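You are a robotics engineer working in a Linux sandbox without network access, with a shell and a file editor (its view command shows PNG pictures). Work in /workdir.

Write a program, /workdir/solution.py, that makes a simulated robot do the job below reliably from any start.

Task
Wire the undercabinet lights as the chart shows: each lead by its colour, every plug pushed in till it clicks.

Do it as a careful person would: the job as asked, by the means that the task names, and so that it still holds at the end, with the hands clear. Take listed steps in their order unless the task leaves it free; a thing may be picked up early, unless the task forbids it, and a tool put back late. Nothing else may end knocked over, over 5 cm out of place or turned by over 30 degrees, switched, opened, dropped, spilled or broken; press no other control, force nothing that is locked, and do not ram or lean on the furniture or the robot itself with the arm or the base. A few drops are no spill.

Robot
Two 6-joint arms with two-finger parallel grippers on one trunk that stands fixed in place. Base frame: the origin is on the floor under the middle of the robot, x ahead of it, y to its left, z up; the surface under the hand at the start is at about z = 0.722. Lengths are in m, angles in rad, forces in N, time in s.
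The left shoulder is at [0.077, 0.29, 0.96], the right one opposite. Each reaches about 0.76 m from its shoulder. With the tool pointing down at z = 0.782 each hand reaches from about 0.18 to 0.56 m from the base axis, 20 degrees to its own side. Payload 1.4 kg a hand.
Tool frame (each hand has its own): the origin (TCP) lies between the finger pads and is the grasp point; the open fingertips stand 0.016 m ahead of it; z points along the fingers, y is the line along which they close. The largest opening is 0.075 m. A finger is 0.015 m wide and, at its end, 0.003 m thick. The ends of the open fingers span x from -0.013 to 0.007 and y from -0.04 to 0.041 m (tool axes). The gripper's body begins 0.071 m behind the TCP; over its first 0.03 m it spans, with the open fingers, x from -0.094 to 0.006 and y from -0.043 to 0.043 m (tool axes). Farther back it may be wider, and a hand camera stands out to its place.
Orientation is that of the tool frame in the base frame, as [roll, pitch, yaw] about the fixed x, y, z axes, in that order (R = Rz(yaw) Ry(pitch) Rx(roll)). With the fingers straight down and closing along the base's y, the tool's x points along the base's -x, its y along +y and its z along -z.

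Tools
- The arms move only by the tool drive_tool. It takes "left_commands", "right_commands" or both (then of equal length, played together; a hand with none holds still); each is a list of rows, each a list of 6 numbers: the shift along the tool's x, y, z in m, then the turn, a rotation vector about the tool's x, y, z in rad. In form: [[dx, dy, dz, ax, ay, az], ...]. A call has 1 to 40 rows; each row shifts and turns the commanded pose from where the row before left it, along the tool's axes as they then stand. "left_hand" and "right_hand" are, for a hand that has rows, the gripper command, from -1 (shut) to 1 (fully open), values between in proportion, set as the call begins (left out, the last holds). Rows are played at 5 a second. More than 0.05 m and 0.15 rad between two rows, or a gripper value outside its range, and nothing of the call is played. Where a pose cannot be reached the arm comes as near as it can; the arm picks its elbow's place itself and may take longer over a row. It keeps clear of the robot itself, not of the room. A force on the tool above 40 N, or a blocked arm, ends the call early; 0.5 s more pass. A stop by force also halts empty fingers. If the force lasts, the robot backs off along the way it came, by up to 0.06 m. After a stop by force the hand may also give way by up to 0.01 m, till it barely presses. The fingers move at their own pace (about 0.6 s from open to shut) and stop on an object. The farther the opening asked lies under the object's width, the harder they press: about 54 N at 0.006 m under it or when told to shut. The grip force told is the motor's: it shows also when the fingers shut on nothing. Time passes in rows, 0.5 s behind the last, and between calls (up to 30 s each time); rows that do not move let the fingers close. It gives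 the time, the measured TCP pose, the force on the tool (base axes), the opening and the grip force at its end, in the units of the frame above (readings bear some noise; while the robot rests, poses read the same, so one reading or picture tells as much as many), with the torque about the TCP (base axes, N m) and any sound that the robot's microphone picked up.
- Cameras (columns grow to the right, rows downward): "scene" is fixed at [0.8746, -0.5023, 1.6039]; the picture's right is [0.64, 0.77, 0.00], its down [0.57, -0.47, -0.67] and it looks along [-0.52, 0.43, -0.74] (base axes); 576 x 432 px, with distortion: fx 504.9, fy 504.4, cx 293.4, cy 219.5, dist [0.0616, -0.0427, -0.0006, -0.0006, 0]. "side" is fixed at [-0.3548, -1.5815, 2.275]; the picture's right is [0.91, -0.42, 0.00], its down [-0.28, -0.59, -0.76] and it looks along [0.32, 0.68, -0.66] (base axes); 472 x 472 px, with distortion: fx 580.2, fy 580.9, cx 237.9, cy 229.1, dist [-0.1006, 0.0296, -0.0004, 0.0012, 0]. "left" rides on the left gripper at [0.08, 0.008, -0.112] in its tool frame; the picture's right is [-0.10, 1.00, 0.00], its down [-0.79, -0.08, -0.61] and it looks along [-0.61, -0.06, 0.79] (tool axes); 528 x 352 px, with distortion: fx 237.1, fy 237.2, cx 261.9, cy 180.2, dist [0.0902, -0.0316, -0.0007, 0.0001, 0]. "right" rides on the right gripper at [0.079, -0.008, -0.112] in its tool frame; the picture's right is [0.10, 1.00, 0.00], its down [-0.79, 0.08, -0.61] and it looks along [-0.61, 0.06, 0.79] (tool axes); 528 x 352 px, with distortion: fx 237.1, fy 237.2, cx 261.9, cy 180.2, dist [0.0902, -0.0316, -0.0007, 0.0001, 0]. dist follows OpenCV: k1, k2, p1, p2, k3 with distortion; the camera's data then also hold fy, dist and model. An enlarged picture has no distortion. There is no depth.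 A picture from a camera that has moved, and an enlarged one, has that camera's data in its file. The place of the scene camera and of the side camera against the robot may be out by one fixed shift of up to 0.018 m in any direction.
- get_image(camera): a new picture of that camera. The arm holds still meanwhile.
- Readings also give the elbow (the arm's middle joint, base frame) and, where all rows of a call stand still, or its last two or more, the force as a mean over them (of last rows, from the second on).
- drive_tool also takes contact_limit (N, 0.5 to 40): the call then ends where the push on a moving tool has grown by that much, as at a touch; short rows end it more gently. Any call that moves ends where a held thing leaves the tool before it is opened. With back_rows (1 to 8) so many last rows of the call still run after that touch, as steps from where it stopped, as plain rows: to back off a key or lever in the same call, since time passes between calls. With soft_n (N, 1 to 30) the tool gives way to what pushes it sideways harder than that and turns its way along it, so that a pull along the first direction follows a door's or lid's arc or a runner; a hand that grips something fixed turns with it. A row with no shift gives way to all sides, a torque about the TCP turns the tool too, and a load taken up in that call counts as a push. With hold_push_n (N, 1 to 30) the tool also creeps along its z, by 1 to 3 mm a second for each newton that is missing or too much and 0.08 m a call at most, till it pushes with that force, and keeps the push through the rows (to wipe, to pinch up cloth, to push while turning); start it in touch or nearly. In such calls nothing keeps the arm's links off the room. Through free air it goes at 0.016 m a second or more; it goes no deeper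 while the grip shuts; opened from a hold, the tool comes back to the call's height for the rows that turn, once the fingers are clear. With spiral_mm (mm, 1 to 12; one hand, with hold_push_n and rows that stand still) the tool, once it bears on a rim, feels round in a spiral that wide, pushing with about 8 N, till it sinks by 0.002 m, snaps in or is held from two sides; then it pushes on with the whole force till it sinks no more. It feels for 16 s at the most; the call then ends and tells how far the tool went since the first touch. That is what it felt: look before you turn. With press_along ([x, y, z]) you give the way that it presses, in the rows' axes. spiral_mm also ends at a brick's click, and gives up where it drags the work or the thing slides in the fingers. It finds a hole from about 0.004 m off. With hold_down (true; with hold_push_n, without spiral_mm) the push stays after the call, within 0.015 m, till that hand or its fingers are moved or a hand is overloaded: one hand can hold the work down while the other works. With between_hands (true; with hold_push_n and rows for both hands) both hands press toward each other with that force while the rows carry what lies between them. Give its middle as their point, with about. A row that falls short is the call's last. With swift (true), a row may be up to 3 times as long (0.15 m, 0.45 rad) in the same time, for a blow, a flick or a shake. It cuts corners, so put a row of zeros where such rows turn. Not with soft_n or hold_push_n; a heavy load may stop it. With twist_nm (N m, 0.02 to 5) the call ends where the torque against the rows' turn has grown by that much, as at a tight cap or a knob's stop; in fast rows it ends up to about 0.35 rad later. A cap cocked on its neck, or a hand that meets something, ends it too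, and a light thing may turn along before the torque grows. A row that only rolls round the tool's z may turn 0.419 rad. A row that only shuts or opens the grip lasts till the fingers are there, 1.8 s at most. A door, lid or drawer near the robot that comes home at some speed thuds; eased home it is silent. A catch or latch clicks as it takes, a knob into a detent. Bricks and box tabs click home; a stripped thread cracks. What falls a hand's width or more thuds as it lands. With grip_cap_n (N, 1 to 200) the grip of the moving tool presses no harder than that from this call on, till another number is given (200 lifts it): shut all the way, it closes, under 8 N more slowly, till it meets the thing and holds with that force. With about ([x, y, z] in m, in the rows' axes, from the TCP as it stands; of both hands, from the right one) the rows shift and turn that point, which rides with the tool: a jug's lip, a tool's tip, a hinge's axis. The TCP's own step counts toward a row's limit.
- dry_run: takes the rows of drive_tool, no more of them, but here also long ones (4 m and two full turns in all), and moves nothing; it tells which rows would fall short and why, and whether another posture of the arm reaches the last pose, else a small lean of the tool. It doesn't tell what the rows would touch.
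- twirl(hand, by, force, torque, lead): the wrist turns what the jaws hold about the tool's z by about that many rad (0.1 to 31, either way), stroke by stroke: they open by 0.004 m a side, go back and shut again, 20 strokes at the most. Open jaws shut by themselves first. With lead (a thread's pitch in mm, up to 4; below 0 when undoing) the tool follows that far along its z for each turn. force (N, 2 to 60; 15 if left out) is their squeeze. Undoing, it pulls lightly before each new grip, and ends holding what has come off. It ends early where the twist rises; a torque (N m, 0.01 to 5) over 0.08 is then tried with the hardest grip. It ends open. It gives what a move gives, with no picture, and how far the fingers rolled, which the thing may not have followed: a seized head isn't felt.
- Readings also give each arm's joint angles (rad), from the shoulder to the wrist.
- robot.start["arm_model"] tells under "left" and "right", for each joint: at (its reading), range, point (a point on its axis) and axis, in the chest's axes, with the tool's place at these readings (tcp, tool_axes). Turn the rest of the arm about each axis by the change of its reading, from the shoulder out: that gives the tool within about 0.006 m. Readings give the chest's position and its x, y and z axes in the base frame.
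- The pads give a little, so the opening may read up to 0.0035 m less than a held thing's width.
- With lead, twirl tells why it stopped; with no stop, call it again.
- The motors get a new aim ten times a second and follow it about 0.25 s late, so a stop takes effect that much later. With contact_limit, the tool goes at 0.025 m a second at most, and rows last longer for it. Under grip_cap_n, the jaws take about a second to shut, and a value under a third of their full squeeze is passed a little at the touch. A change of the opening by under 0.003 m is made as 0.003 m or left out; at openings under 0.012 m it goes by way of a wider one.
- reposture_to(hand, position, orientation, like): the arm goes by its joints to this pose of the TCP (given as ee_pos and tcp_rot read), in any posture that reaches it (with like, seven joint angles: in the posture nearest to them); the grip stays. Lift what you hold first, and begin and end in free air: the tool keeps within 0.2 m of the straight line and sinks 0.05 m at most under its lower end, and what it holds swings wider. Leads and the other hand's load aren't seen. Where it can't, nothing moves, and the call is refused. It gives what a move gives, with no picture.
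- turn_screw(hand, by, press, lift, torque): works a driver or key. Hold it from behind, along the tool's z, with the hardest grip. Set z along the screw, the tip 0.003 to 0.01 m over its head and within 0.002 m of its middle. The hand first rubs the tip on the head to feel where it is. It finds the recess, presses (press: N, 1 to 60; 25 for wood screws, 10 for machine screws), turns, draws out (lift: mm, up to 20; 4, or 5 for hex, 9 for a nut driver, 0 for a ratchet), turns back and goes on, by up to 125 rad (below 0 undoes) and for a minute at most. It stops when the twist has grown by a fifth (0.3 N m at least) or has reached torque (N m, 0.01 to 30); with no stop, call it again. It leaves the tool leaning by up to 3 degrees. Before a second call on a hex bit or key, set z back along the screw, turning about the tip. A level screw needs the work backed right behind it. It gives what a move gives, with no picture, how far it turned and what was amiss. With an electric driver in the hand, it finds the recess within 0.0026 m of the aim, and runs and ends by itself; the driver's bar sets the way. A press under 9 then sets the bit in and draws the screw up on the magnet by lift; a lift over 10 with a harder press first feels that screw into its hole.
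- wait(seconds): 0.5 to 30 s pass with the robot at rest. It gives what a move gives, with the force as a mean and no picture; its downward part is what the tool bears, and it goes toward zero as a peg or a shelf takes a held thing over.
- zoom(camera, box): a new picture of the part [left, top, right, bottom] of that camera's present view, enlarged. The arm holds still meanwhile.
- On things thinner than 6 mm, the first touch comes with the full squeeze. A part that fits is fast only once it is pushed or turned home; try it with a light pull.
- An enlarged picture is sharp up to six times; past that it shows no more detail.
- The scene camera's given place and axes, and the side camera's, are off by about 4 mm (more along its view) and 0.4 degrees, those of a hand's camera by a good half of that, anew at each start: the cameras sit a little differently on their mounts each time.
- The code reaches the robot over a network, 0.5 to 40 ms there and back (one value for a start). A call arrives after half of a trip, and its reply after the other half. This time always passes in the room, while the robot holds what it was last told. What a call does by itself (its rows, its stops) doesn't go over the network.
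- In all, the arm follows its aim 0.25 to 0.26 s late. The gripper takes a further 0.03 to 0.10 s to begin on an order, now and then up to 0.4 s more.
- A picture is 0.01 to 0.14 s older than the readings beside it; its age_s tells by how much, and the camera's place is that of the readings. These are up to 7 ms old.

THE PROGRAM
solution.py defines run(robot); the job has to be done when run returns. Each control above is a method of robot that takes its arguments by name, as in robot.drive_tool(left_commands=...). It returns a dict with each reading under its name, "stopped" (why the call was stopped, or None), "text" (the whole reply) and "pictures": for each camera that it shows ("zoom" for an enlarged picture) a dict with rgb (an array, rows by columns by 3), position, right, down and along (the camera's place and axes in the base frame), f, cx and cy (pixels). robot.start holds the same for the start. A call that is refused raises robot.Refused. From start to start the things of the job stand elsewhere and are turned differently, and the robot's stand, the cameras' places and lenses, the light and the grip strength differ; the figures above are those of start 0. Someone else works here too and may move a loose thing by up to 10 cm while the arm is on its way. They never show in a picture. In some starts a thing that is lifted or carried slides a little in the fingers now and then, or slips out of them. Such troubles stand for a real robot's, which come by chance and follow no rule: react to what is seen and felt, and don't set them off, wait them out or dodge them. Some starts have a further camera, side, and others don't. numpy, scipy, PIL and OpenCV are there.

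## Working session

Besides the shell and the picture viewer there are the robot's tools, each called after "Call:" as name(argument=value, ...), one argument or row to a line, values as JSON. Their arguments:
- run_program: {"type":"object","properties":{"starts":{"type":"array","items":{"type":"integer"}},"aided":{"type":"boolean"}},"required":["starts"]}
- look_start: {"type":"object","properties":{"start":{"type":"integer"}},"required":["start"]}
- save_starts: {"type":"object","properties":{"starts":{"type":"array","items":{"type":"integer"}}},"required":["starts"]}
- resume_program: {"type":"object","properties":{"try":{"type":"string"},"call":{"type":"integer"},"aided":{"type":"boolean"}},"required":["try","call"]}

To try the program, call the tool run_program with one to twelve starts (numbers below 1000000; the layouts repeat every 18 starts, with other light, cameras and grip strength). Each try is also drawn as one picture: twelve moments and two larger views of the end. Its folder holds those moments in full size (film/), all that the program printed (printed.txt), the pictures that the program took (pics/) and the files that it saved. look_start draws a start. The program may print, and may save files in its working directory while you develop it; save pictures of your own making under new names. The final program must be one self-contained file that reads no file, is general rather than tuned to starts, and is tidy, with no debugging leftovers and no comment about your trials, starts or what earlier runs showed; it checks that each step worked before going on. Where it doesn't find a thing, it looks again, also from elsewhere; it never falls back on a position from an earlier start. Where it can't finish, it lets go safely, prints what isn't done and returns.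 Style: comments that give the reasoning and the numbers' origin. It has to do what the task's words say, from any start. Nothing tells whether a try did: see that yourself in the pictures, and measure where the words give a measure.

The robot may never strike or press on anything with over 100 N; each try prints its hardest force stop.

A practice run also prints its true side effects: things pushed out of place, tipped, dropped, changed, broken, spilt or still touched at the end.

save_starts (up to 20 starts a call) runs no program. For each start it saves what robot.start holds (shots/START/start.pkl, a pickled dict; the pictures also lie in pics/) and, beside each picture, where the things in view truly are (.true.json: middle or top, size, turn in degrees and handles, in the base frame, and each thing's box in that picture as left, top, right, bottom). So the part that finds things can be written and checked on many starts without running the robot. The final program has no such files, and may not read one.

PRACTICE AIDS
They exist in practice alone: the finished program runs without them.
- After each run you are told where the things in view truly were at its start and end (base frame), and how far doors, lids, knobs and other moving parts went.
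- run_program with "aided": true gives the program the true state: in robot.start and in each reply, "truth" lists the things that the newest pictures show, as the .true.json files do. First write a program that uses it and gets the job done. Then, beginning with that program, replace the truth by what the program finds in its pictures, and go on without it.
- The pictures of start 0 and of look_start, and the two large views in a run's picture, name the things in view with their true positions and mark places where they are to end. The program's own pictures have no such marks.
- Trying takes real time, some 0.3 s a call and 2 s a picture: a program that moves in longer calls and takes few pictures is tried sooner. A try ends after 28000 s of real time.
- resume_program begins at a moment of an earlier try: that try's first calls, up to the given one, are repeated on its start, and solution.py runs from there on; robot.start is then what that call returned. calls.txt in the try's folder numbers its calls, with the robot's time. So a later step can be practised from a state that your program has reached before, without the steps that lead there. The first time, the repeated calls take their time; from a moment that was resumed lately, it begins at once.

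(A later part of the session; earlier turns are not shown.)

```bash
cd /workdir && cat src/b_vision.py
```

```text
# ---------------------------------------------------------------------------
# Pictures
# ---------------------------------------------------------------------------


def camera_pose(picture):
    axes = np.stack([picture["right"], picture["down"], picture["along"]], 1)
    return pose(picture["position"], Rotation.from_matrix(axes).as_matrix())


def finger_hulls(width):
    """Convex hulls, in the tool frame, that cover the two wedge fingers and the gripper's body."""
    section = [(0.007, -0.001, 0.018), (0.007, 0.005, 0.018), (-0.013, 0, 0.018), (-0.013, 0.005, 0.018),
               (0.008, -0.001, -0.05), (0.008, 0.032, -0.05), (-0.06, -0.001, -0.05), (-0.06, 0.032, -0.05)]
    hulls = [[(x, sign * (width / 2 + y), z) for x, y, z in section] for sign in (-1, 1)]
    half = max(0.046, width / 2 + 0.03)
    hulls.append([(x, y, z) for x in (0.008, -0.09) for y in (-half, half) for z in (-0.05, -0.13)])
    return hulls


class View:
    """An undistorted picture with the pose of its camera in the board's frame."""

    def __init__(self, picture, camera):
        self.focal = np.array([picture["f"], picture.get("fy", picture["f"])])
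        self.centre = np.array([picture["cx"], picture["cy"]])
        rgb = np.ascontiguousarray(picture["rgb"])
        self.hidden = np.zeros(rgb.shape[:2], np.uint8)
        if picture.get("dist") is not None:
            lens = np.diag([*self.focal, 1.0])
            lens[:2, 2] = self.centre
            rgb = cv2.undistort(rgb, lens, np.array(picture["dist"], float))
            self.hidden[rgb.max(2) == 0] = 1
        self.rgb = rgb.astype(np.float32)
        self.camera = camera

    def hide_gripper(self, mount, width):
        for hull in finger_hulls(width):
            corners = self.pixels(hull, mount)
            cv2.fillConvexPoly(self.hidden, cv2.convexHull(np.round(corners).astype(np.int32)), 1)
        self.hidden = cv2.dilate(self.hidden, np.ones((7, 7), np.uint8))

    def pixels(self, points, camera=None):
        local = place(inverse(self.camera if camera is None else camera), points)
        return local[..., :2] / np.maximum(local[..., 2:], 1e-3) * self.focal + self.centre

    def rays(self, pixels):
        flat_part = (np.asarray(pixels, float) - self.centre) / self.focal
        return np.concatenate([flat_part, np.ones_like(flat_part[..., :1])], -1) @ self.camera[:3, :3].T

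    def on_level(self, pixels, height):
        """Where the pixels' rays meet the level plane at that height."""
        rays, eye = self.rays(pixels), self.camera[:3, 3]
        return eye + rays * (height - eye[2]) / np.minimum(rays[..., 2:], -1e-3)

    def shows(self, points, border=4):
        """Which points fall inside the picture and beside the gripper."""
        pixels = self.pixels(points)
        rows, columns = self.hidden.shape
        inside = (pixels > border).all(-1) & (pixels < [columns - border - 1, rows - border - 1]).all(-1)
        inside &= place(inverse(self.camera), points)[..., 2] > 0.02
        spots = np.where(inside[..., None], pixels, 0).astype(int)
        return inside & (self.hidden[spots[..., 1], spots[..., 0]] == 0)

    def scale(self, point):
        """Pixels per metre at that point."""
        return self.focal[0] / max(place(inverse(self.camera), point)[2], 0.02)


def sample(image, pixels):
    pixels = np.asarray(pixels, np.float32)
    return cv2.remap(image, pixels[..., 0], pixels[..., 1], cv2.INTER_LINEAR, borderMode=cv2.BORDER_REPLICATE)


# ---------------------------------------------------------------------------
# Fitting a known shape to the edges in a picture
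# ---------------------------------------------------------------------------
# An outline is an array of rows: point (3), outward normal (3), tangent (3),
# and the index of the image channel that falls when one steps outward there.


def outline_rows(points, normals, tangents, channel):
    rows = np.zeros((len(points), 10))
    rows[:, :3], rows[:, 3:6], rows[:, 6:9], rows[:, 9] = points, normals, tangents, channel
    return rows


def box_outline(low, high, radius, eye, step, channel):
    """The silhouette of a box with rounded edges, as seen from eye."""
    low, high = low + radius, high - radius
    rows = []
    for along in range(3):
        i, j = (along + 1) % 3, (along + 2) % 3
        count = max(2, int((high[along] - low[along]) / step))
        for sign_i, sign_j in ((-1, -1), (-1, 1), (1, -1), (1, 1)):
            points = np.zeros((count, 3))
            points[:, along] = low[along] + (high[along] - low[along]) * (np.arange(count) + 0.5) / count
            points[:, i], points[:, j] = high[i] if sign_i > 0 else low[i], high[j] if sign_j > 0 else low[j]
            ahead_i, ahead_j = (eye[i] - points[0, i]) * sign_i, (eye[j] - points[0, j]) * sign_j
            if ahead_i * ahead_j < 0:  # one of the edge's two faces is seen, the other not
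                normal = np.zeros(3)
                normal[i], normal[j] = sign_i * abs(ahead_j), sign_j * abs(ahead_i)
                normal /= np.linalg.norm(normal)
                rows.append(outline_rows(points + radius * normal, normal, np.eye(3)[along], channel))
    return np.vstack(rows)


def behind_box(points, eye, low, high):
    """Which points the box hides from eye."""
    way = eye - points
    way = np.where(np.abs(way) < 1e-9, 1e-9, way)
    first, second = (low - points) / way, (high - points) / way
    enters, leaves = np.minimum(first, second).max(1), np.maximum(first, second).min(1)
    return (enters < leaves) & (leaves > 0)


def find_edges(view, channels, outline, frame, reach):
    """Search across the outline, reach pixels to either side, for the steepest fall of its channel."""
    points = place(frame, outline[:, :3])
    pixels = view.pixels(points)
    tangent = view.pixels(points + 1e-4 * outline[:, 6:9] @ frame[:3, :3].T) - pixels
    outward = view.pixels(points + 1e-4 * outline[:, 3:6] @ frame[:3, :3].T) - pixels
    across = tangent[:, ::-1] * [1, -1] / (np.linalg.norm(tangent, axis=1, keepdims=True) + 1e-12)
    across *= np.sign((across * outward).sum(1, keepdims=True))
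    steps = np.arange(-reach - 1, reach + 1.01, 0.5)
    probes = pixels[:, None] + steps[:, None] * across[:, None]
    profiles = np.zeros(probes.shape[:2], np.float32)
    for index, channel in enumerate(channels):
        own = outline[:, 9] == index
        if own.any():
            profiles[own] = sample(channel, probes[own])
    fall, offsets = profiles[:, :-3] - profiles[:, 3:], (steps[3:] + steps[:-3]) / 2
    best = 1 + (fall * np.exp(-0.5 * (offsets / reach) ** 2))[:, 1:-1].argmax(1)
    before, peak, after = (fall[np.arange(len(best)), best + k] for k in (-1, 0, 1))
    found = (peak > 0.12) & (peak >= before) & (peak >= after)  # channels are scaled to a contrast near 1
    offset = offsets[best] + 0.25 * (before - after) / np.minimum(before - 2 * peak + after, -1e-6)
    edges = pixels + offset[:, None] * across
    # The true edge lies where the colour is halfway between that on its two sides.
    steps = np.linspace(-2, 2, 9)
    colours = sample(view.rgb, edges[:, None] + steps[:, None] * across[:, None])
    contrast = colours[:, :1] - colours[:, -1:]
    inside = ((colours - colours[:, -1:]) * contrast).sum(2) / ((contrast ** 2).sum(2) + 1e-6)
    offset = np.clip((inside[:, 1:] + inside[:, :-1]).sum(1) / 4 - 2, -1, 1)
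    return found, edges + offset[:, None] * across, across


class Fit:
    """A shape's pose fitted to a picture's edges, held by a Gaussian prior on its twist.

    outline_at(frame) gives the visible outline. noise is an edge's error in pixels, set well above the
    true scatter because neighbouring edges err alike. share tells how much of the outline was matched.
    """

    def __init__(self, view, channels, outline_at, prior, covariance, reaches, noise, start=None):
        self.frame = prior if start is None else start
        self.covariance, self.count, self.share = covariance, 0, 0.0
        stiffness = np.linalg.inv(covariance)
        for reach in reaches:
            outline = outline_at(self.frame)
            if len(outline) < 8:
                self.count, self.share = 0, 0.0
                return
            found, edges, across = find_edges(view, channels, outline, self.frame, reach)
            local, edges, across = outline[found, :3], edges[found], across[found]
            for _ in range(5):
                points = place(self.frame, local)
                pixels = view.pixels(points)
                miss = ((pixels - edges) * across).sum(1)
                slope = np.stack([((view.pixels(points + 1e-5 * axis) - pixels) * across).sum(1) / 1e-5
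                                  for axis in np.eye(3)], 1)
                jacobian = np.hstack([slope, np.cross(points - self.frame[:3, 3], slope)])
                weight = 1 / (1 + (miss / max(0.6, reach / 3)) ** 2) ** 2 / noise ** 2
                information = stiffness + jacobian.T @ (jacobian * weight[:, None])
                pull = stiffness @ difference(prior, self.frame) - jacobian.T @ (weight * miss)
                self.frame = nudged(self.frame, np.linalg.solve(information, pull))
            self.covariance = np.linalg.inv(information)
            self.count = int((np.abs(miss) < 1.0).sum())
            self.share = self.count / len(outline)


# ---------------------------------------------------------------------------
# Seeing the board
# ---------------------------------------------------------------------------


def board_outline(view, frame):
    eye = place(inverse(frame), view.camera[:3, 3])
    rows = []
    for index, (low, high, radius) in enumerate(BOXES):
        own = box_outline(low, high, radius, eye, 0.004, int(index >= DRIVER))
        for other, (low, high, _) in enumerate(BOXES):
            if other != index:
                own = own[~behind_box(own[:, :3], eye, low + 0.001, high - 0.001)]
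        rows.append(own)
    if eye[0] < -0.04:  # the holes show only from well in front of them
        angles = np.arange(16) * math.pi / 8
        normals = np.stack([0 * angles, np.cos(angles), np.sin(angles)], 1)
        for y in SOCKET_Y.values():
            rim = np.array([0, y, SOCKET_Z]) + SOCKET_RADIUS * normals
            rows.append(outline_rows(rim, normals, np.cross(normals, [1, 0, 0]), 1))
    rows = np.vstack(rows)
    return rows[view.shows(place(frame, rows[:, :3]))]


def fit_board(view, prior, covariance, reaches, start=None, board=np.eye(4)):
    """Fit a frame in which the board stands at the pose board."""
    bright = np.sqrt(view.rgb.mean(2) + 8) / 5  # the root evens out edges in light and in shade

    def outline_at(frame):
        outline = board_outline(view, frame @ board)
        outline[:, :3] += board[:3, 3]
        return outline

    return Fit(view, [bright, -bright], outline_at, prior, covariance, reaches, 1.5, start)


def sketch_board(view, camera, shrink, border):
    """A small drawing of the board's blue channel: white units, dark board and driver, mid-grey table."""
    rows, columns = view.hidden.shape
    sketch = np.zeros((rows // shrink + 2 * border, columns // shrink + 2 * border), np.float32)

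    def draw(low, high, shade):
        points = np.array([(x, y, z) for x in np.linspace(low[0], high[0], 3)
                           for y in np.linspace(low[1], high[1], 12) for z in (low[2], high[2])])
        points = points[place(inverse(camera), points)[:, 2] > 0.03]
        if len(points) > 2:
            corners = np.clip((view.pixels(points, camera) + 0.5) / shrink - 0.5 + border, -3000, 3000)
            cv2.fillConvexPoly(sketch, cv2.convexHull(np.round(corners * 8).astype(np.int32)), shade, shift=3)

    low, high, _ = BOXES[BOARD]
    draw(low - [0.04, 0.04, 0], high * [1, 1, 0] + [0.03, 0.04, 0], 0.55)
    draw(low, high, 0.2)
    for index in sorted(range(BOARD), key=lambda i: -abs(np.mean(UNIT_SPANS[i]) - camera[1, 3])):
        low, high, _ = BOXES[index]
        draw(low, high, 0.2 if index == DRIVER else 0.5)
        if index != DRIVER:
            if camera[0, 3] < 0:
                draw(low, [low[0], high[1], high[2]], 0.9)
            draw([low[0], low[1], high[2]], high, 1.0)
    return sketch


def match_board(view, cameras, reach):
    """Slide the board's sketch over the picture, up to reach rad, for each supposed camera pose.

    Gives (correlation, camera pose turned so that the sketch fits), the best first.
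    """
    shrink = max(1, round(view.focal[0] / 80))
    border = int(reach * view.focal[0] / shrink)
    rows, columns = view.hidden.shape
    size = (columns // shrink, rows // shrink)
    blue = cv2.resize(view.rgb[..., 2] / 255, size, interpolation=cv2.INTER_AREA)
    seen = (cv2.resize(np.float32(view.hidden), size, interpolation=cv2.INTER_AREA) < 0.1).astype(np.float32)

    def slide(big, small):
        return cv2.matchTemplate(big, small, cv2.TM_CCORR)

    matches = []
    for camera in cameras:
        sketch = sketch_board(view, camera, shrink, border)
        drawn = np.float32(sketch > 0)
        area = slide(drawn, seen) + 1e-6
        sum_sketch, sum_blue = slide(sketch, seen), slide(drawn, blue * seen)
        spread = (slide(sketch ** 2, seen) - sum_sketch ** 2 / area) * (slide(drawn, blue ** 2 * seen) - sum_blue ** 2 / area)
        score = (slide(sketch, blue * seen) - sum_sketch * sum_blue / area) / np.sqrt(np.maximum(spread, 1e-3))
        score *= np.minimum(1, area / (0.5 * area[border, border] + 1))  # a small overlap proves little
        down, right = (np.array(np.unravel_index(score.argmax(), score.shape)) - border) * shrink / view.focal[0]
        matches.append((float(score.max()), camera @ pose(rotation=turn([-down, right, 0]))))
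    return sorted(matches, key=lambda match: -match[0])


def locate_board(picture):
    """Fit the board's frame, in the base frame, to an overview picture."""
    view = View(picture, camera_pose(picture))
    given, middle = view.camera, np.array([0.05, 0, 0.04])
    # The guesses cover all of the table that both arms reach, and a board that faces the robot.
    guesses = [inverse(flat(x, y, TABLE_HEIGHT, heading)) @ given
               for x in np.arange(0.35, 0.66, 0.075) for y in np.arange(-0.225, 0.23, 0.075)
               for heading in np.arange(-0.16, 0.17, 0.08)]
    fits = []
    for _, camera in match_board(view, guesses, 0.05)[:16]:
        # The match turned the camera; slide the board over the table to the same effect.
        spot = view.on_level(view.pixels(middle, camera), TABLE_HEIGHT + middle[2])
        guess = flat(*spot, heading_of(given @ inverse(camera))) @ pose(-middle)
        fits.append(fit_board(view, guess, np.diag([0.03, 0.03, 0.02, 0.01, 0.01, 0.05]) ** 2, (8, 6, 4, 3, 2)))
    return max(fits, key=lambda fit: fit.count)
```

```bash
cd /workdir && cat src/c_plugs.py && cat src/d_arm.py
```

```text
# ---------------------------------------------------------------------------
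# Seeing plugs and cords
# ---------------------------------------------------------------------------


def colour_masks(rgb):
    """Where each lead's colour shows.

    Log ratios don't change in shade. As (red/green, green/blue) they are about (1.0, 0.1) for red,
    (-0.4, -0.5) for blue, (-0.6, 0.45) for green, (0.2, 1.2) for yellow, (0.15, 0.3) for the table and
    (0.5, 0.2) for the board; each limit lies about halfway to the nearest of these.
    """
    logs = np.log(cv2.GaussianBlur(rgb, (0, 0), 0.6) + 8)
    warm, lime = logs[..., 0] - logs[..., 1], logs[..., 1] - logs[..., 2]
    return {
        "red": (warm > 0.66) & (lime < 0.6),
        "blue": (lime < -0.2) & (warm < -0.12),
        "green": (warm < -0.25) & (lime > 0.12),
        "yellow": (lime > 0.72) & (warm < 0.5) & (warm > -0.1),
    }


# Mixes of red, green and blue that are high on the plug and near zero or below on wood, grey and black.
OPPONENTS = {"red": (1, -1.2, 0), "blue": (-0.6, -0.2, 0.8), "green": (-0.9, 0.9, 0), "yellow": (0.5, 0.5, -1.45)}


def plug_outline(view, frame):
    """The silhouette of the body (channel 0) and the flanks of the black boot (channel 1)."""
    eye = place(inverse(frame), view.camera[:3, 3])
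    body = box_outline(-BODY_HALF, BODY_HALF, BODY_EDGE_RADIUS, eye, 0.0007, 0)
    # Pin, boot and cord hide a strip of the end that faces the camera.
    for end, radius in ((1, PIN_RADIUS), (-1, BOOT_RADII[0])):
        if end * eye[0] > BODY_HALF[0]:
            corners = np.array([[end * BODY_HALF[0], -radius, -radius], [end * 0.04, radius, radius]])
            body = body[~behind_box(body[:, :3], eye, corners.min(0), corners.max(0))]
    part = np.linspace(0.15, 0.9, 8)[:, None]
    radius = BOOT_RADII[0] + (BOOT_RADII[1] - BOOT_RADII[0]) * part
    axis = -(BODY_HALF[0] + BOOT_LENGTH * part) * [1, 0, 0]
    side = np.cross([1, 0, 0], eye)
    side /= np.linalg.norm(side)
    boot = np.vstack([outline_rows(axis + sign * radius * side, sign * side, (1, 0, 0), 1) for sign in (-1, 1)])
    return np.vstack([body, boot[~behind_box(boot[:, :3], eye, -BODY_HALF, BODY_HALF)]])


def fit_plug(view, colour, prior, covariance, reach):
    """Fit a plug to its edges, starting up to reach metres from them."""
    tint = np.maximum(view.rgb @ np.float32(OPPONENTS[colour]), 0) / (view.rgb.max(2) + 15) * 3
    dark = -np.sqrt(view.rgb.max(2) + 8) / 5

    def outline_at(frame):
        outline = plug_outline(view, frame)
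        return outline[view.shows(place(frame, outline[:, :3]))]

    first = max(3.0, reach * view.scale(prior[:3, 3]))
    return Fit(view, [tint, dark], outline_at, prior, covariance, np.geomspace(first, 2.0, 4), 1.5)


def spot_plugs(view, colour, mask, height=BODY_HALF[2]):
    """Rough poses of the plugs of that colour that lie level with their axis at that height, best first.

    A pose is good if the body's corners and edges all fall on the colour and the boot falls on black.
    """
    mask = (mask & (view.hidden == 0)).astype(np.uint8)
    thickness = cv2.distanceTransform(mask, cv2.DIST_L2, 5)
    rows, columns = np.nonzero(thickness > 1.5)
    if not len(rows):
        return []
    spots = view.on_level(np.stack([columns, rows], 1), height)
    scale = view.focal[0] / np.maximum(place(inverse(view.camera), spots)[:, 2], 0.02)
    # A cord is 4 mm thick and a plug 14 mm: only a plug, or a knot of cord, has a core 4.5 mm inside.
    core = thickness[rows, columns] / scale
    spots = spots[(core > 0.0045) & (core < 0.016) & (np.abs(spots[:, :2]) < [0.45, 0.9]).all(1)]
    spots = np.unique(np.round(spots / 0.002), axis=0) * 0.002
    spots[:, 2] = height
    if not len(spots):
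        return []
    spots = spots[::1 + len(spots) // 600]
    body = np.array([(x, y, z) for x in np.linspace(-0.0125, 0.0125, 5)
                     for y in (-0.0055, 0.0055) for z in (-0.004, 0.0055)])
    boot = np.array([(-BODY_HALF[0] - x, y, 0) for x in (0.003, 0.005, 0.007) for y in (-0.002, 0, 0.002)])
    coloured = cv2.GaussianBlur(np.float32(mask), (0, 0), 0.7)
    # The boot is under half as bright as the plug beside it.
    bright = view.rgb.max(2)
    black = np.clip(1.6 - 2 * bright / np.median(bright[mask > 0]), 0, 1) * (1 - coloured) * (view.hidden == 0)
    black = black.astype(np.float32)
    headings = np.arange(48) * math.pi / 24
    scores = np.zeros((len(spots), len(headings)))
    for index, heading in enumerate(headings):
        rotation = turn([0, 0, heading])
        scores[:, index] = (sample(coloured, view.pixels(spots[:, None] + body @ rotation.T)).mean(1)
                            + 0.4 * sample(black, view.pixels(spots[:, None] + boot @ rotation.T)).mean(1))
    found = []
    while scores.max() > 0.8 and len(found) < 4:
        spot, index = np.unravel_index(scores.argmax(), scores.shape)
        found.append((float(scores[spot, index]), flat(*spots[spot], headings[index])))
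        local = place(inverse(found[-1][1]), spots)
        scores[(np.abs(local[:, 0]) < 0.022) & (np.abs(local[:, 1]) < 0.012)] = 0
    return found


# ---------------------------------------------------------------------------
# The hand camera's place on its gripper
# ---------------------------------------------------------------------------

FINGERTIP = np.array([0.0055, 0.0015, 0.0155])  # the corner that the camera sees; y is beyond half the opening


def mount_from_fingertips(pictures, mount, width):
    """The camera's true pose in the tool frame, from pictures with the fingers open, or None.

    The camera may sit a centimetre off its given place, mostly along its view. The two fingertips, a
    known way apart, fix that. The brightest of several pictures has table behind both dark fingers.
    """
    views = [View(picture, mount) for picture in pictures]
    bright = np.max([view.rgb.max(2) for view in views], 0)
    bright = cv2.resize(bright, None, fx=4, fy=4, interpolation=cv2.INTER_CUBIC)
    tips = np.array([FINGERTIP * [1, sign, 1] + [0, sign * width / 2, 0] for sign in (-1, 1)])
    seen = []
    for column, row in views[0].pixels(tips):
        left, top = int(column * 4) - 80, int(row * 4) - 70
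        window = bright[top:top + 160, left:left + 160]
        dark = window < (np.percentile(window, 3) + np.percentile(window, 70)) / 2
        labels = cv2.connectedComponents(dark.astype(np.uint8))[1]
        if not labels[-1].any():
            return None
        rows, columns = np.nonzero(labels == np.bincount(labels[-1][labels[-1] > 0]).argmax())
        apex = rows <= rows.min() + 4
        seen.append([(left + columns[apex].mean() + 0.5) / 4 - 0.5, (top + rows.min()) / 4 - 0.5])
    rays = views[0].rays(seen)
    lengths = np.linalg.lstsq(np.stack([-rays[0], rays[1]], 1), tips[1] - tips[0], rcond=None)[0]
    eyes = tips - rays * lengths[:, None]
    if np.linalg.norm(eyes[0] - eyes[1]) > 0.002 or np.linalg.norm(eyes[0] - mount[:3, 3]) > 0.03:
        return None
    return pose(eyes.mean(0), mount[:3, :3])


# ---------------------------------------------------------------------------
# An arm: its kinematics, what its camera has taught about its errors, its moves
# ---------------------------------------------------------------------------


class Trouble(Exception):
    """A step didn't work out; the job looks again and tries anew."""


JOINTS = [0, 1, 3, 4, 5, 6]  # the readings list seven joints, of which the third is fixed
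MAX_OPENING = 0.075

# The true tool pose is the read one plus errors, which are learnt from pictures of the board. With their
# spread before any picture: joint zero offsets, joint sag per metre of lever, the board's place and turn
# against the shoulder, the camera's turn on its mount, and a rest that changes as the arm moves.
OFFSETS, SAG, SHIFT, TILT, MOUNT, REST = (slice(a, b) for a, b in ((0, 6), (6, 12), (12, 15), (15, 18), (18, 21), (21, 27)))
ERROR_SPREAD = np.array([0.05] * 6 + [0.08] * 6 + [0.02, 0.02, 0.01] + [0.015, 0.015, 0.05] + [0.005] * 3
                        + [0.001] * 3 + [0.004] * 3)


class Arm:
    def __init__(self, robot, side, board):
        self.robot, self.side, self.from_base = robot, side, inverse(board)
        start = robot.start
        model = start["arm_model"][side]
        chest = self.from_base @ pose(start["chest position"], np.array(start["chest axes"]).T)
        self.zero, self.limits = np.array(model["at"])[JOINTS], np.array(model["range"])[JOINTS]
        self.points = place(chest, np.array(model["point"])[JOINTS])
        self.axes = np.array(model["axis"])[JOINTS] @ chest[:3, :3].T
        self.axes /= np.linalg.norm(self.axes, axis=1, keepdims=True)
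        self.home = chest @ pose(model["tcp"], np.array(model["tool_axes"]).T)
        self.home[:3, :3] = Rotation.from_matrix(self.home[:3, :3]).as_matrix()
        self.errors, self.doubt = np.zeros(len(ERROR_SPREAD)), np.diag(ERROR_SPREAD ** 2)
        self.joints = self.zero
        self.take(start)
        self.mount = inverse(self.read) @ self.from_base @ camera_pose(start["pictures"][side])

    # -- kinematics

    def chain(self, joints):
        """The tool pose that these joint angles would read as, and its Jacobian."""
        rotation, shift, axes, points = np.eye(3), np.zeros(3), [], []
        for axis, point, angle in zip(self.axes, self.points, joints - self.zero):
            axes.append(rotation @ axis)
            points.append(rotation @ point + shift)
            rotation = rotation @ turn(axis * angle)
            shift = points[-1] - rotation @ point
        tool = pose(shift, rotation) @ self.home
        return tool, np.vstack([np.cross(axes, tool[:3, 3] - np.array(points)).T, np.transpose(axes)])

    def solve(self, reading, joints):
        """Joint angles near the given ones at which the tool reads so, or None."""
        for _ in range(30):
            tool, jacobian = self.chain(joints)
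            miss = np.r_[reading[:3, 3] - tool[:3, 3], rotation_vector(reading[:3, :3] @ tool[:3, :3].T)]
            if np.abs(miss).max() < 2e-4:
                return joints
            step = np.linalg.solve(jacobian.T @ jacobian + 1e-5 * np.eye(6), jacobian.T @ miss)
            joints = joints + step * min(1, 0.5 / np.abs(step).max())
        return None

    def azimuth(self, position):
        return math.atan2(position[1] - self.points[0, 1], position[0] - self.points[0, 0])

    def angles(self, tool):
        """Heading, pitch and roll, with the heading counted the way that the wrist can get there."""
        angles, azimuth = hand_angles(tool), self.azimuth(tool[:3, 3])
        angles[0] = azimuth + wrapped(angles[0] - azimuth)
        return angles

    # -- errors

    def error_at(self, joints):
        """The twist from the read to the true tool pose, and how it depends on the errors."""
        tool, jacobian = self.chain(joints)
        lever = jacobian[2]
        arm = np.cross(np.eye(3), tool[:3, 3] - self.points[1]).T
        slope = np.hstack([jacobian, jacobian * lever, np.eye(6)[:, :3], np.vstack([arm, np.eye(3)]),
                           np.vstack([np.zeros((3, 3)), tool[:3, :3]]), np.eye(6)])
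        bent = self.chain(joints + self.errors[OFFSETS] + self.errors[SAG] * lever)[0]
        return difference(nudged(bent, slope[:, SHIFT.start:] @ self.errors[SHIFT.start:]), tool), slope

    def reading_for(self, tool, joints=None):
        """What the arm reads when the tool is truly at that pose, and its joints there (None if out of reach)."""
        if joints is None:
            joints = self.solve(hand_pose(tool[:3, 3], self.azimuth(tool[:3, 3]), 0.5), self.zero)
            joints = self.zero if joints is None else joints
        reading = tool
        for _ in range(3):
            reading = nudged(tool, -self.error_at(joints)[0])
            joints = self.solve(reading, joints)
            if joints is None:
                break
        return reading, joints

    def take(self, reply):
        """Take over the readings of a reply."""
        self.reply, before = reply, self.joints
        self.joints = np.array(reply[self.side + "_joint angles"])[JOINTS]
        self.read = self.from_base @ pose(reply[self.side + "_ee_pos"],
                                          Rotation.from_euler("xyz", reply[self.side + "_tcp_rot"]).as_matrix())
        self.width = reply[self.side + "_width"]
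        self.force = self.from_base[:3, :3] @ reply[self.side + "_contact_force"]
        keep = np.ones(len(self.errors))
        keep[REST] = math.exp(-np.linalg.norm(self.joints - before) / 0.6)  # the rest holds only nearby
        self.errors = self.errors * keep
        self.doubt = self.doubt * np.outer(keep, keep) + np.diag((1 - keep ** 2) * ERROR_SPREAD ** 2)
        self.tool = nudged(self.read, self.error_at(self.joints)[0])

    # -- looking

    def look(self, around=None, magnify=3):
        """A picture from the hand's camera; with around, an enlarged one about that point."""
        if around is None:
            picture = self.robot.get_image(camera=self.side)["pictures"][self.side]
        else:
            whole = self.robot.start["pictures"][self.side]
            size = np.array(whole["rgb"].shape[1::-1])
            middle = View(whole, self.tool @ self.mount).pixels(around)
            corner = np.clip(middle - size / magnify / 2, 0, size - size / magnify)
            box = [int(value) for value in (*corner, *(corner + size / magnify))]
            picture = self.robot.zoom(camera=self.side, box=box)["pictures"]["zoom"]
        # An enlarged picture may come with axes of its own.
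        given = self.from_base @ camera_pose(picture)
        own = pose(self.mount[:3, 3], self.read[:3, :3].T @ given[:3, :3])
        view = View(picture, self.tool @ own)
        view.picture, view.mount = picture, own
        return view

    def learn(self, view):
        """Fit the board in a view taken at the present pose and update the errors (a Kalman step)."""
        view.hide_gripper(view.mount, self.width)
        slope = self.error_at(self.joints)[1]
        covariance = slope @ self.doubt @ slope.T
        # Fit the board's place against the tool, so that the twist is about the TCP, like the errors'.
        about = pose(self.tool[:3, 3])
        spread = view.focal[0] * math.sqrt(np.trace(covariance[3:, 3:]) + np.trace(covariance[:3, :3]) / 0.2 ** 2)
        starts = [np.eye(4)]
        if spread > 6:
            cameras = [view.camera @ pose((0, 0, nearer), turn([0, 0, spin]))
                       for spin in (-0.08, -0.04, 0, 0.04, 0.08) for nearer in (-0.02, 0, 0.02)]
            starts += [view.camera @ inverse(camera) for _, camera in match_board(view, cameras, 0.22)[:3]]
        reaches = (12, 8, 5, 3, 2) if spread > 6 else (6, 4, 2.5, 2)
        fit = max((fit_board(view, about, covariance, reaches, start @ about, inverse(about)) for start in starts),
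                  key=lambda fit: fit.count)
        self.last_fit, self.last_spread = fit, spread
        if fit.count < 60 or fit.share < 0.45:
            return False
        twist = difference(about @ inverse(fit.frame) @ self.tool, self.tool)
        self.last_twist = twist
        gain = self.doubt @ slope.T @ np.linalg.inv(covariance)
        goal = nudged(self.tool, twist)
        self.doubt = self.doubt - gain @ (covariance - fit.covariance) @ gain.T
        for _ in range(3):  # the model is slightly curved, so the step is repeated on what is left
            self.errors = self.errors + gain @ difference(goal, self.tool)
            self.take(self.reply)
        view.camera = self.tool @ view.mount
        return True

    # -- moving

    def path(self, goals, step):
        """The readings, one a row, that lead through the goals in straight lines."""
        readings, joints, last = [], self.joints, self.tool
        for goal in goals:
            first, second = self.angles(last), self.angles(goal)
            way = goal[:3, 3] - last[:3, 3]
            count = max(1, math.ceil(max(np.linalg.norm(way) / step, np.linalg.norm(second - first) / 0.12)))
            for part in np.arange(1, count + 1) / count:
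                reading, joints = self.reading_for(hand_pose(last[:3, 3] + part * way, *(first + part * (second - first))), joints)
                if joints is None:
                    raise Trouble("the way leads out of the %s arm's reach" % self.side)
                readings.append(reading)
            last = goal
        return readings

    def rows(self, readings):
        """Rows for drive_tool. They start from the read pose, so the command keeps its present lead over it."""
        steps = [inverse(a) @ b for a, b in zip([self.read] + readings, readings)]
        return [[*map(float, step[:3, 3]), *map(float, rotation_vector(step[:3, :3]))] for step in steps]

    def drive(self, rows, opening=None, **options):
        if opening is not None:
            options[self.side + "_hand"] = 2 * opening / MAX_OPENING - 1
        for first in range(0, len(rows), 40):
            self.take(self.robot.drive_tool(**{self.side + "_commands": rows[first:first + 40]}, **options))
            if self.reply["stopped"]:
                break
        return self.reply["stopped"]

    def move(self, *goals, step=0.025, rest=2, **options):
        return self.drive(self.rows(self.path(goals, step)) + [[0.0] * 6] * rest, **options)
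```

```bash
cd /workdir && cat dev/build.sh dev/dbg.py dev/xc.py dev/xr.py dev/x5.py tmp/lib.py tmp/mont.py
```

```text
#!/bin/bash
# usage: build.sh extra files...   (concatenates the library and the given files into solution.py)
cd /workdir; cat src/a_geom.py src/b_vision.py src/c_plugs.py src/d_arm.py "$@" > solution.py; python3 -m py_compile solution.py && wc -l solution.py


# ---- development helpers
import pickle, time
np.set_printoptions(precision=4, suppress=True, linewidth=200)
LOG = open("log.txt", "w")
VIEWS = []
def say(*a):
    print(*a, file=LOG, flush=True)
def mm(t):
    t = np.asarray(t)
    return np.round(np.r_[t[:3] * 1e3, np.degrees(t[3:])], 1)
def show(T):
    return np.round(np.r_[T[:3, 3] * 1e3, np.degrees(Rotation.from_matrix(T[:3, :3]).as_euler("ZYX"))], 1)
def showh(T):
    return np.round(np.r_[T[:3, 3] * 1e3, np.degrees(hand_angles(T))], 1)
def extra(o):
    return ' / '.join(l for l in o['text'].split('\n') if not l.startswith(('left_', 'right_', 'chest', 'time_s', 'left joints', 'right joints')))
def keep(name, view, frames=(), board=True):
    im = np.ascontiguousarray(view.rgb[..., ::-1].astype(np.uint8))
    raw = im.copy()
    im = cv2.resize(im, None, fx=1.5, fy=1.5, interpolation=cv2.INTER_CUBIC)
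    def dots(P, c):
        for q in view.pixels(P):
            if np.abs(q).max() < 5000: cv2.circle(im, tuple(np.round((q + .5) * 1.5 - .5).astype(int).tolist()), 0, c, -1)
    if board: dots(board_outline(view, np.eye(4))[:, :3], (0, 0, 255))
    for f in frames:
        dots(place(f, plug_outline(view, f)[:, :3]), (255, 0, 255))
        dots(place(f, [(x, 0, 0) for x in np.linspace(0.014, 0.024, 8)]), (255, 255, 0))
    n = len(VIEWS)
    cv2.imwrite("v%03d_%s.jpg" % (n, name), im, [cv2.IMWRITE_JPEG_QUALITY, 90])
    VIEWS.append(dict(name=name, picture={k: v for k, v in view.picture.items()}, camera=view.camera, mount=view.mount, frames=list(frames), hidden=view.hidden))
def dump():
    pickle.dump(VIEWS, open("views.pkl", "wb"))

def grip_in_plug(backward, pitch, along=-0.003, clearance=0.0015):
    """Tool pose in the plug's frame."""
    tool = hand_pose((0, 0, 0), math.pi if backward else 0, pitch)
    corners = place(tool, [(0.006, 0, 0.016), (-0.007, 0, 0.016)])
    return shifted(tool, [along - corners[:, 0].mean(), 0, clearance - BODY_HALF[2] - corners[:, 2].min()])

def settle(arm, goal, tol=0.0008, tries=4):
    for k in range(tries):
        e = difference(goal, arm.tool)
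        say('   settle', mm(e), arm.force.round(1))
        if np.linalg.norm(e[:3]) < tol and np.linalg.norm(e[3:]) < 0.015: return
        arm.move(goal)

def setup(robot):
    fits = [locate_board(robot.start['pictures'][c]) for c in ('scene',)]
    f = max(fits, key=lambda f: f.count).frame
    board = flat(f[0, 3], f[1, 3], TABLE_HEIGHT, heading_of(f)); say(show(board))
    L, R = Arm(robot, 'left', board), Arm(robot, 'right', board)
    L.move(hand_pose((-0.15, 0.45, 0.25), 0.3))
    pics = [robot.start['pictures']['right']]
    for p in ((-0.15, -0.2, 0.22), (-0.15, -0.35, 0.2)):
        R.move(hand_pose(p)); pics.append(R.look().picture)
    m = mount_from_fingertips(pics, R.mount, R.width); say('mount', show(R.mount), show(m)); R.mount = m
    sg = -1
    for p, a in (((-0.12, 0.1 * sg, 0.22), (0, 0)), ((-0.13, 0.25 * sg, 0.14), (-0.8 * sg, 0.2)), ((-0.10, 0.1 * sg, 0.13), (0.7 * sg, 0.1)), ((-0.07, 0.12 * sg, 0.10), (0, 0.45)), ((-0.14, -0.33, 0.16), (0, -0.3))):
        R.move(hand_pose(p, *a))
        v = learn(R)
    return L, R, board, v

def learn(arm, name=None):
    v = arm.look(); ok = arm.learn(v)
    say('learn', ok, arm.last_fit.count, round(arm.last_fit.share, 2), round(arm.last_spread, 1), mm(arm.last_twist), showh(arm.tool))
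    if name: keep(name, v)
    return v

def see(R, c, plug, name, zs=0.0005):
    v = R.look(plug[:3, 3]); v.hide_gripper(v.mount, R.width)
    sp = spot_plugs(v, c, colour_masks(v.rgb)[c])
    p0 = min((f for s, f in sp), key=lambda f: np.linalg.norm(f[:3, 3] - plug[:3, 3]))
    fit = fit_plug(v, c, p0, np.diag([0.005, 0.005, zs, 0.03, 0.03, 0.15]) ** 2, 0.003)
    say(c, [round(s, 2) for s, f in sp], show(p0), show(fit.frame), fit.count, round(fit.share, 2), mm(np.sqrt(np.diag(fit.covariance))))
    keep(name, v, [fit.frame], False)
    return flat(*fit.frame[:2, 3], 0.007, heading_of(fit.frame))

def scene(robot, name, arm=None, board=None, size=150):
    if arm is None:
        im = robot.get_image(camera='scene')['pictures']['scene']['rgb']
    else:
        pic = robot.start['pictures']['scene']
        u = View(pic, camera_pose(pic)).pixels(place(board, arm.tool[:3, 3]))
        im = robot.zoom(camera='scene', box=[int(u[0] - size), int(u[1] - size * .75), int(u[0] + size), int(u[1] + size * .75)])['pictures']['zoom']['rgb']
    cv2.imwrite('s_%s.jpg' % name, im[..., ::-1])

def pick(R, c, plug, backward, pitch):
    G = grip_in_plug(backward, pitch, 0 if backward else -0.003)
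    R.move(plug @ G @ pose((0, 0, -0.045)), opening=0.034)
    plug = see(R, c, plug, 'hover')
    R.move(shifted(plug @ G, [0, 0, 0.016]), step=0.015); settle(R, shifted(plug @ G, [0, 0, 0.016]), 0.0015)
    R.move(plug @ G, step=0.008); settle(R, plug @ G, 0.0012)
    R.drive([[0.0] * 6] * 5, opening=0)
    say('closed', R.width, R.reply['right_gripper_force'], R.force, mm(difference(R.tool, plug @ G)), extra(R.reply))
    return inverse(R.tool) @ plug

STIFFNESS = np.array([330, 330, 330, 13, 12.5, 12.5])
class Wrap:
    def __init__(s, robot, n):
        s.r = robot; s.start = dict(pickle.load(open('/workdir/shots/%d/start.pkl' % n, 'rb')))
    def __getattr__(s, k): return getattr(s.r, k)
def restore(robot, run, n=0, side='right'):
    st = pickle.load(open('/workdir/runs/%s/state.pkl' % run, 'rb'))
    R = Arm(Wrap(robot, n), side, st['board'])
    R.take(robot.wait(seconds=0.5)); R.errors, R.doubt, R.mount = st['errors'], st['doubt'], st['mount']; R.take(R.reply)
    return R, st
def in_hand(R, c, held, name='held'):
    v = R.look(place(R.tool, held[:3, 3]))
    prior = R.tool @ held
    fit = fit_plug(v, c, prior, np.diag([0.0015, 0.0015, 0.0015, 0.02, 0.05, 0.02]) ** 2, 0.003)
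    say('inhand', mm(difference(fit.frame, prior)), fit.count, round(fit.share, 2), mm(np.sqrt(np.diag(fit.covariance))))
    keep(name, v, [fit.frame])
    return inverse(R.tool) @ fit.frame
def push(R, held, y, dy=0, dz=0, top=30):
    goal = lambda x: flat(x, y + dy, SOCKET_Z + dz, 0) @ inverse(held)
    x = (R.tool @ held)[0, 3]
    while x < -0.0225:
        R.move(goal(x + 0.002), rest=1); x0, x = x, (R.tool @ held)[0, 3]
        say('adv', show(R.tool @ held), R.force.round(1), extra(R.reply))
        if x - x0 < 0.0007: break
    cmd = R.read.copy(); F = 0
    def command(x, F):
        reading, q = R.reading_for(goal(x), R.joints)
        T0, J = R.chain(q)
        lever = place(goal(x), held[:3, 3]) - goal(x)[:3, 3]
        w = np.r_[F, 0, 0, np.cross(lever, [F, 0, 0])]
        return nudged(reading, difference(R.chain(q + J.T @ w / STIFFNESS)[0], T0))
    def go(new, n):
        nonlocal cmd
        d = difference(new, cmd); seq = [nudged(cmd, d * k / n) for k in range(n + 1)]
        steps = [inverse(a) @ b for a, b in zip(seq, seq[1:])]
        R.drive([[*map(float, s[:3, 3]), *map(float, rotation_vector(s[:3, :3]))] for s in steps] + [[0.0] * 6]); cmd = new
    while F < top:
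        F += 2
        go(command(x + 0.0005, F), 2); x = (R.tool @ held)[0, 3]
        say('push', F, show(R.tool @ held), R.force.round(1), extra(R.reply))
        if 'click' in R.reply['text'] or R.reply['stopped']: break
    learn(R, 'pushed'); h2 = in_hand(R, 'green', held); say(show(R.tool @ held), show(R.tool @ h2)); x = (R.tool @ held)[0, 3]
    for f in (F * 2 / 3, F / 3, 0):
        go(command(x, f), 3); x = (R.tool @ held)[0, 3]
        say('relax', show(R.tool @ held), R.force.round(1), extra(R.reply))
    R.drive([[0.0] * 6] * 4, opening=0.03); say('opened', show(R.tool @ held), R.force.round(1), extra(R.reply))
    R.move(R.tool @ pose((0, 0, -0.04)))
    learn(R)
    p = flat(-0.014, y, SOCKET_Z, 0)
    v = R.look(p[:3, 3]); fit = fit_plug(v, 'green', p, np.diag([0.005, 0.001, 0.001, 0.02, 0.1, 0.05]) ** 2, 0.006); keep('done', v, [fit.frame], True)
    say('done', show(fit.frame), fit.share)

class Pusher:
    def __init__(s, R, held, y, z):
        s.R, s.held, s.y, s.z = R, held, y, z; s.cmd = R.read.copy()
    def to(s, x, F, n=2):
        R = s.R; g = flat(x, s.y, s.z, 0) @ inverse(s.held)
        reading, q = R.reading_for(g, R.joints); T0, J = R.chain(q)
        w = np.r_[F, 0, 0, np.cross(place(g, s.held[:3, 3]) - g[:3, 3], [F, 0, 0])]
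        s.dq = J.T @ w / STIFFNESS
        new = nudged(reading, difference(R.chain(q + s.dq)[0], T0))
        d = difference(new, s.cmd); seq = [nudged(s.cmd, d * k / n) for k in range(n + 1)]
        steps = [inverse(a) @ b for a, b in zip(seq, seq[1:])]
        R.drive([[*map(float, t[:3, 3]), *map(float, rotation_vector(t[:3, :3]))] for t in steps] + [[0.0] * 6]); s.cmd = new
        if R.reply['stopped']: s.cmd = R.read.copy()
        return (R.tool @ s.held)[0, 3]

def attempt(R, held, dy, dz, top=8):
    y, z = -0.069 + dy, SOCKET_Z + dz
    goal = lambda x: flat(x, y, z, 0) @ inverse(held)
    R.move(goal(-0.046)); learn(R); held = in_hand(R, 'green', held)
    tr = []
    for x in (-0.040, -0.035, -0.031, -0.028, -0.0255):
        R.move(goal(x), rest=1); tr.append(mm(difference(R.tool, goal(x)))[:3])
    say('ATTEMPT', dy, dz, *tr)
    R.move(goal(-0.0215), rest=1); x = (R.tool @ held)[0, 3]
    P = Pusher(R, held, y, z); tr = [show(R.tool @ held)[:3]]
    for F in range(2, top + 1, 2):
        x = P.to(x + 0.0005, F); tr.append(show(R.tool @ held)[:3])
    say('   ', *tr, R.force.round(1), extra(R.reply))
    return P, x, held

def run(robot):
  try:
    R, st = restore(robot, '009_start0')
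    learn(R); held = in_hand(R, 'green', st['held'])
    for dy, dz in ((0, 0.0035), (0, -0.0015), (0.0025, 0.001), (-0.0025, 0.001), (0, 0.005), (0, -0.003), (0.004, 0.001)):
        P, x, held = attempt(R, held, dy, dz)
        e, d = R.errors, R.doubt
        R.doubt = R.doubt.copy(); R.doubt[21:24, 21:24] += np.eye(3) * 0.003 ** 2
        learn(R); h2 = in_hand(R, 'green', held); say('   true', show(R.tool @ h2))
        R.errors, R.doubt = e, d; R.take(R.reply)
        P.to(x - 0.002, 0, 4); P.to(-0.035, 0, 4); P.to(-0.04, 0, 2)
    P, x, held = attempt(R, held, 0, 0.001, 20)
    for F in (21, 22):
        x = P.to(x, F); say(F, show(R.tool @ held), R.force.round(1), np.degrees(P.dq).round(1), mm(difference(P.cmd, R.read)), extra(R.reply))
    R.drive([[0.0] * 6] * 10, hold_push_n=30, press_along=list(map(float, P.cmd[:3, :3].T @ [1, 0, 0])))
    say('hold', show(R.tool @ held), R.force.round(1), extra(R.reply))
    R.take(robot.wait(seconds=1)); say('after', show(R.tool @ held), R.force.round(1), extra(R.reply))
    R.drive([[0.0] * 6] * 4, opening=0.03); say('opened', show(R.tool @ held), R.force.round(1), extra(R.reply))
  finally:
    dump()
import pickle,time,sys,glob
for f in ('a_geom','b_vision','c_plugs','d_arm'): exec(open(f'/workdir/src/{f}.py').read())
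np.set_printoptions(precision=4,suppress=True,linewidth=200)
class Fake:
    def __init__(s,n): s.start=pickle.load(open(f'/workdir/shots/{n}/start.pkl','rb'))
def show(T): return np.round(np.r_[T[:3, 3] * 1e3, np.degrees(Rotation.from_matrix(T[:3, :3]).as_euler("ZYX"))], 1)
def mm(t): return np.round(np.r_[t[:3] * 1e3, np.degrees(t[3:])], 1)
import sys,cv2,numpy as np
def mont(files,out,cols,scale=1.0,labels=None):
    ims=[cv2.imread(f) if isinstance(f,str) else f for f in files]
    ims=[cv2.resize(i,None,fx=scale,fy=scale,interpolation=cv2.INTER_AREA if scale<1 else cv2.INTER_CUBIC) for i in ims]
    h=max(i.shape[0] for i in ims);w=max(i.shape[1] for i in ims)
    rows=(len(ims)+cols-1)//cols
    M=np.zeros((rows*h,cols*w,3),np.uint8)
    for k,i in enumerate(ims):
        r,c=divmod(k,cols);M[r*h:r*h+i.shape[0],c*w:c*w+i.shape[1]]=i
        t=labels[k] if labels else (files[k][-26:] if isinstance(files[k],str) else str(k))
        cv2.putText(M,t,(c*w+3,r*h+14),0,0.45,(0,0,0),3);cv2.putText(M,t,(c*w+3,r*h+14),0,0.45,(0,255,255),1)
    cv2.imwrite(out,M)
if __name__=='__main__':
    mont(sys.argv[4:],sys.argv[1],int(sys.argv[2]),float(sys.argv[3]))
```

```bash
cd /workdir && cat tmp/t8.py; ls runs; ls runs/009_start0 | head -80; ls shots/0 shots/0/pics; cat shots/0/pics/*scene*.true.json | head -c 3500
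```

```text
exec(open('tmp/lib.py').read())
sys.path.insert(0,'tmp');from mont import mont
def ortho(v,res=0.003,z=0.003):
    ys=np.arange(0.72,-0.72,-res);xs=np.arange(0.32,-0.33,-res)
    P=np.stack([*np.meshgrid(xs,ys,indexing='ij'),np.full((len(xs),len(ys)),z)],-1)
    im=cv2.remap(v.rgb,*np.float32(v.pixels(P)).transpose(2,0,1),cv2.INTER_LINEAR);return im[...,::-1].astype(np.uint8).copy()
if __name__=='__main__':
  ims=[];B={}
  for n in range(18):
    st=Fake(n).start;f=locate_board(st['pictures']['scene']);B[n]=f.frame
    v=View(st['pictures']['scene'],inverse(f.frame)@camera_pose(st['pictures']['scene']));im=ortho(v)
    r=int((0.32+f.frame[0,3]-0.155)/0.003);cv2.line(im,(0,r),(480,r),(255,255,0),1);ims.append(im)
  mont(ims,'tmp/m1.png',3)
002_start0
003_start0
004_start0
006_start0
007_start0
008_start0
009_start0
010_start0
011_start0
012_start0
calls.txt
data.pkl
film
film.png
log.txt
pics
printed.txt
s_b.jpg
s_c.jpg
solution.py
state.pkl
v000_hover.jpg
v001_hover.jpg
v002_dropped.jpg
v003_hover.jpg
v004_hover.jpg
v005_held.jpg
v006_ins.jpg
v007_held.jpg
v008_ins.jpg
v009_held.jpg
v010_ins.jpg
v011_held.jpg
v012_pushed.jpg
v013_held.jpg
v014_done.jpg
views.pkl
shots/0:
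pics
start.pkl

shots/0/pics:
000_left.json
000_left.png
000_left.true.json
000_right.json
000_right.png
000_right.true.json
000_scene.json
000_scene.png
000_scene.true.json
000_side.json
000_side.png
000_side.true.json
{"time_s": 0.0, "things": [{"name": "red lead", "centre": [0.502, 0.394, 0.725], "corners": [[0.571, 0.326, 0.724], [0.587, 0.349, 0.724], [0.427, 0.475, 0.729], [0.403, 0.441, 0.729]], "top_z": 0.729, "box": [458, 167, 500, 232]}, {"name": "red plug", "centre": [0.41, 0.488, 0.729], "size": [0.014, 0.014, 0.048], "yaw": -126.0, "tilt": 90, "foot_top_z": [0.722, 0.736], "box": [468, 154, 477, 168]}, {"name": "red plug", "centre": [0.385, 0.454, 0.729], "size": [0.014, 0.014, 0.048], "yaw": -126.0, "tilt": 90, "foot_top_z": [0.722, 0.736], "box": [451, 155, 460, 169]}, {"name": "blue lead", "centre": [0.363, 0.403, 0.73], "corners": [[0.269, 0.349, 0.729], [0.449, 0.405, 0.729], [0.436, 0.45, 0.736], [0.254, 0.388, 0.729]], "top_z": 0.738, "box": [395, 146, 473, 185]}, {"name": "blue plug", "centre": [0.234, 0.381, 0.729], "size": [0.014, 0.014, 0.048], "yaw": -70.0, "tilt": 90, "foot_top_z": [0.722, 0.736], "box": [384, 140, 401, 149]}, {"name": "blue plug", "centre": [0.248, 0.341, 0.729], "size": [0.014, 0.014, 0.048], "yaw": -70.0, "tilt": 90, "foot_top_z": [0.722, 0.736], "box": [378, 148, 395, 158]}, {"name": "green lead", "centre": [0.39, -0.284, 0.725], "corners": [[0.481, -0.321, 0.724], [0.484, -0.293, 0.724], [0.278, -0.25, 0.729], [0.294, -0.289, 0.729]], "top_z": 0.729, "box": [188, 277, 244, 371]}, {"name": "green plug", "centre": [0.258, -0.258, 0.729], "size": [0.014, 0.014, 0.048], "yaw": -68.0, "tilt": 90, "foot_top_z": [0.722, 0.736], "box": [183, 268, 203, 280]}, {"name": "green plug", "centre": [0.274, -0.297, 0.729], "size": [0.014, 0.014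, 0.048], "yaw": -68.0, "tilt": 90, "foot_top_z": [0.722, 0.736], "box": [170, 282, 190, 294]}, {"name": "yellow lead", "centre": [0.353, -0.467, 0.725], "corners": [[0.434, -0.511, 0.724], [0.444, -0.481, 0.724], [0.257, -0.412, 0.729], [0.244, -0.452, 0.729]], "top_z": 0.729, "box": [101, 315, 143, 420]}, {"name": "yellow plug", "centre": [0.237, -0.405, 0.729], "size": [0.014, 0.014, 0.048], "yaw": -109.0, "tilt": 90, "foot_top_z": [0.722, 0.736], "box": [118, 295, 128, 316]}, {"name": "yellow plug", "centre": [0.223, -0.445, 0.729], "size": [0.014, 0.014, 0.048], "yaw": -109.0, "tilt": 90, "foot_top_z": [0.722, 0.736], "box": [96, 302, 107, 322]}]}
```

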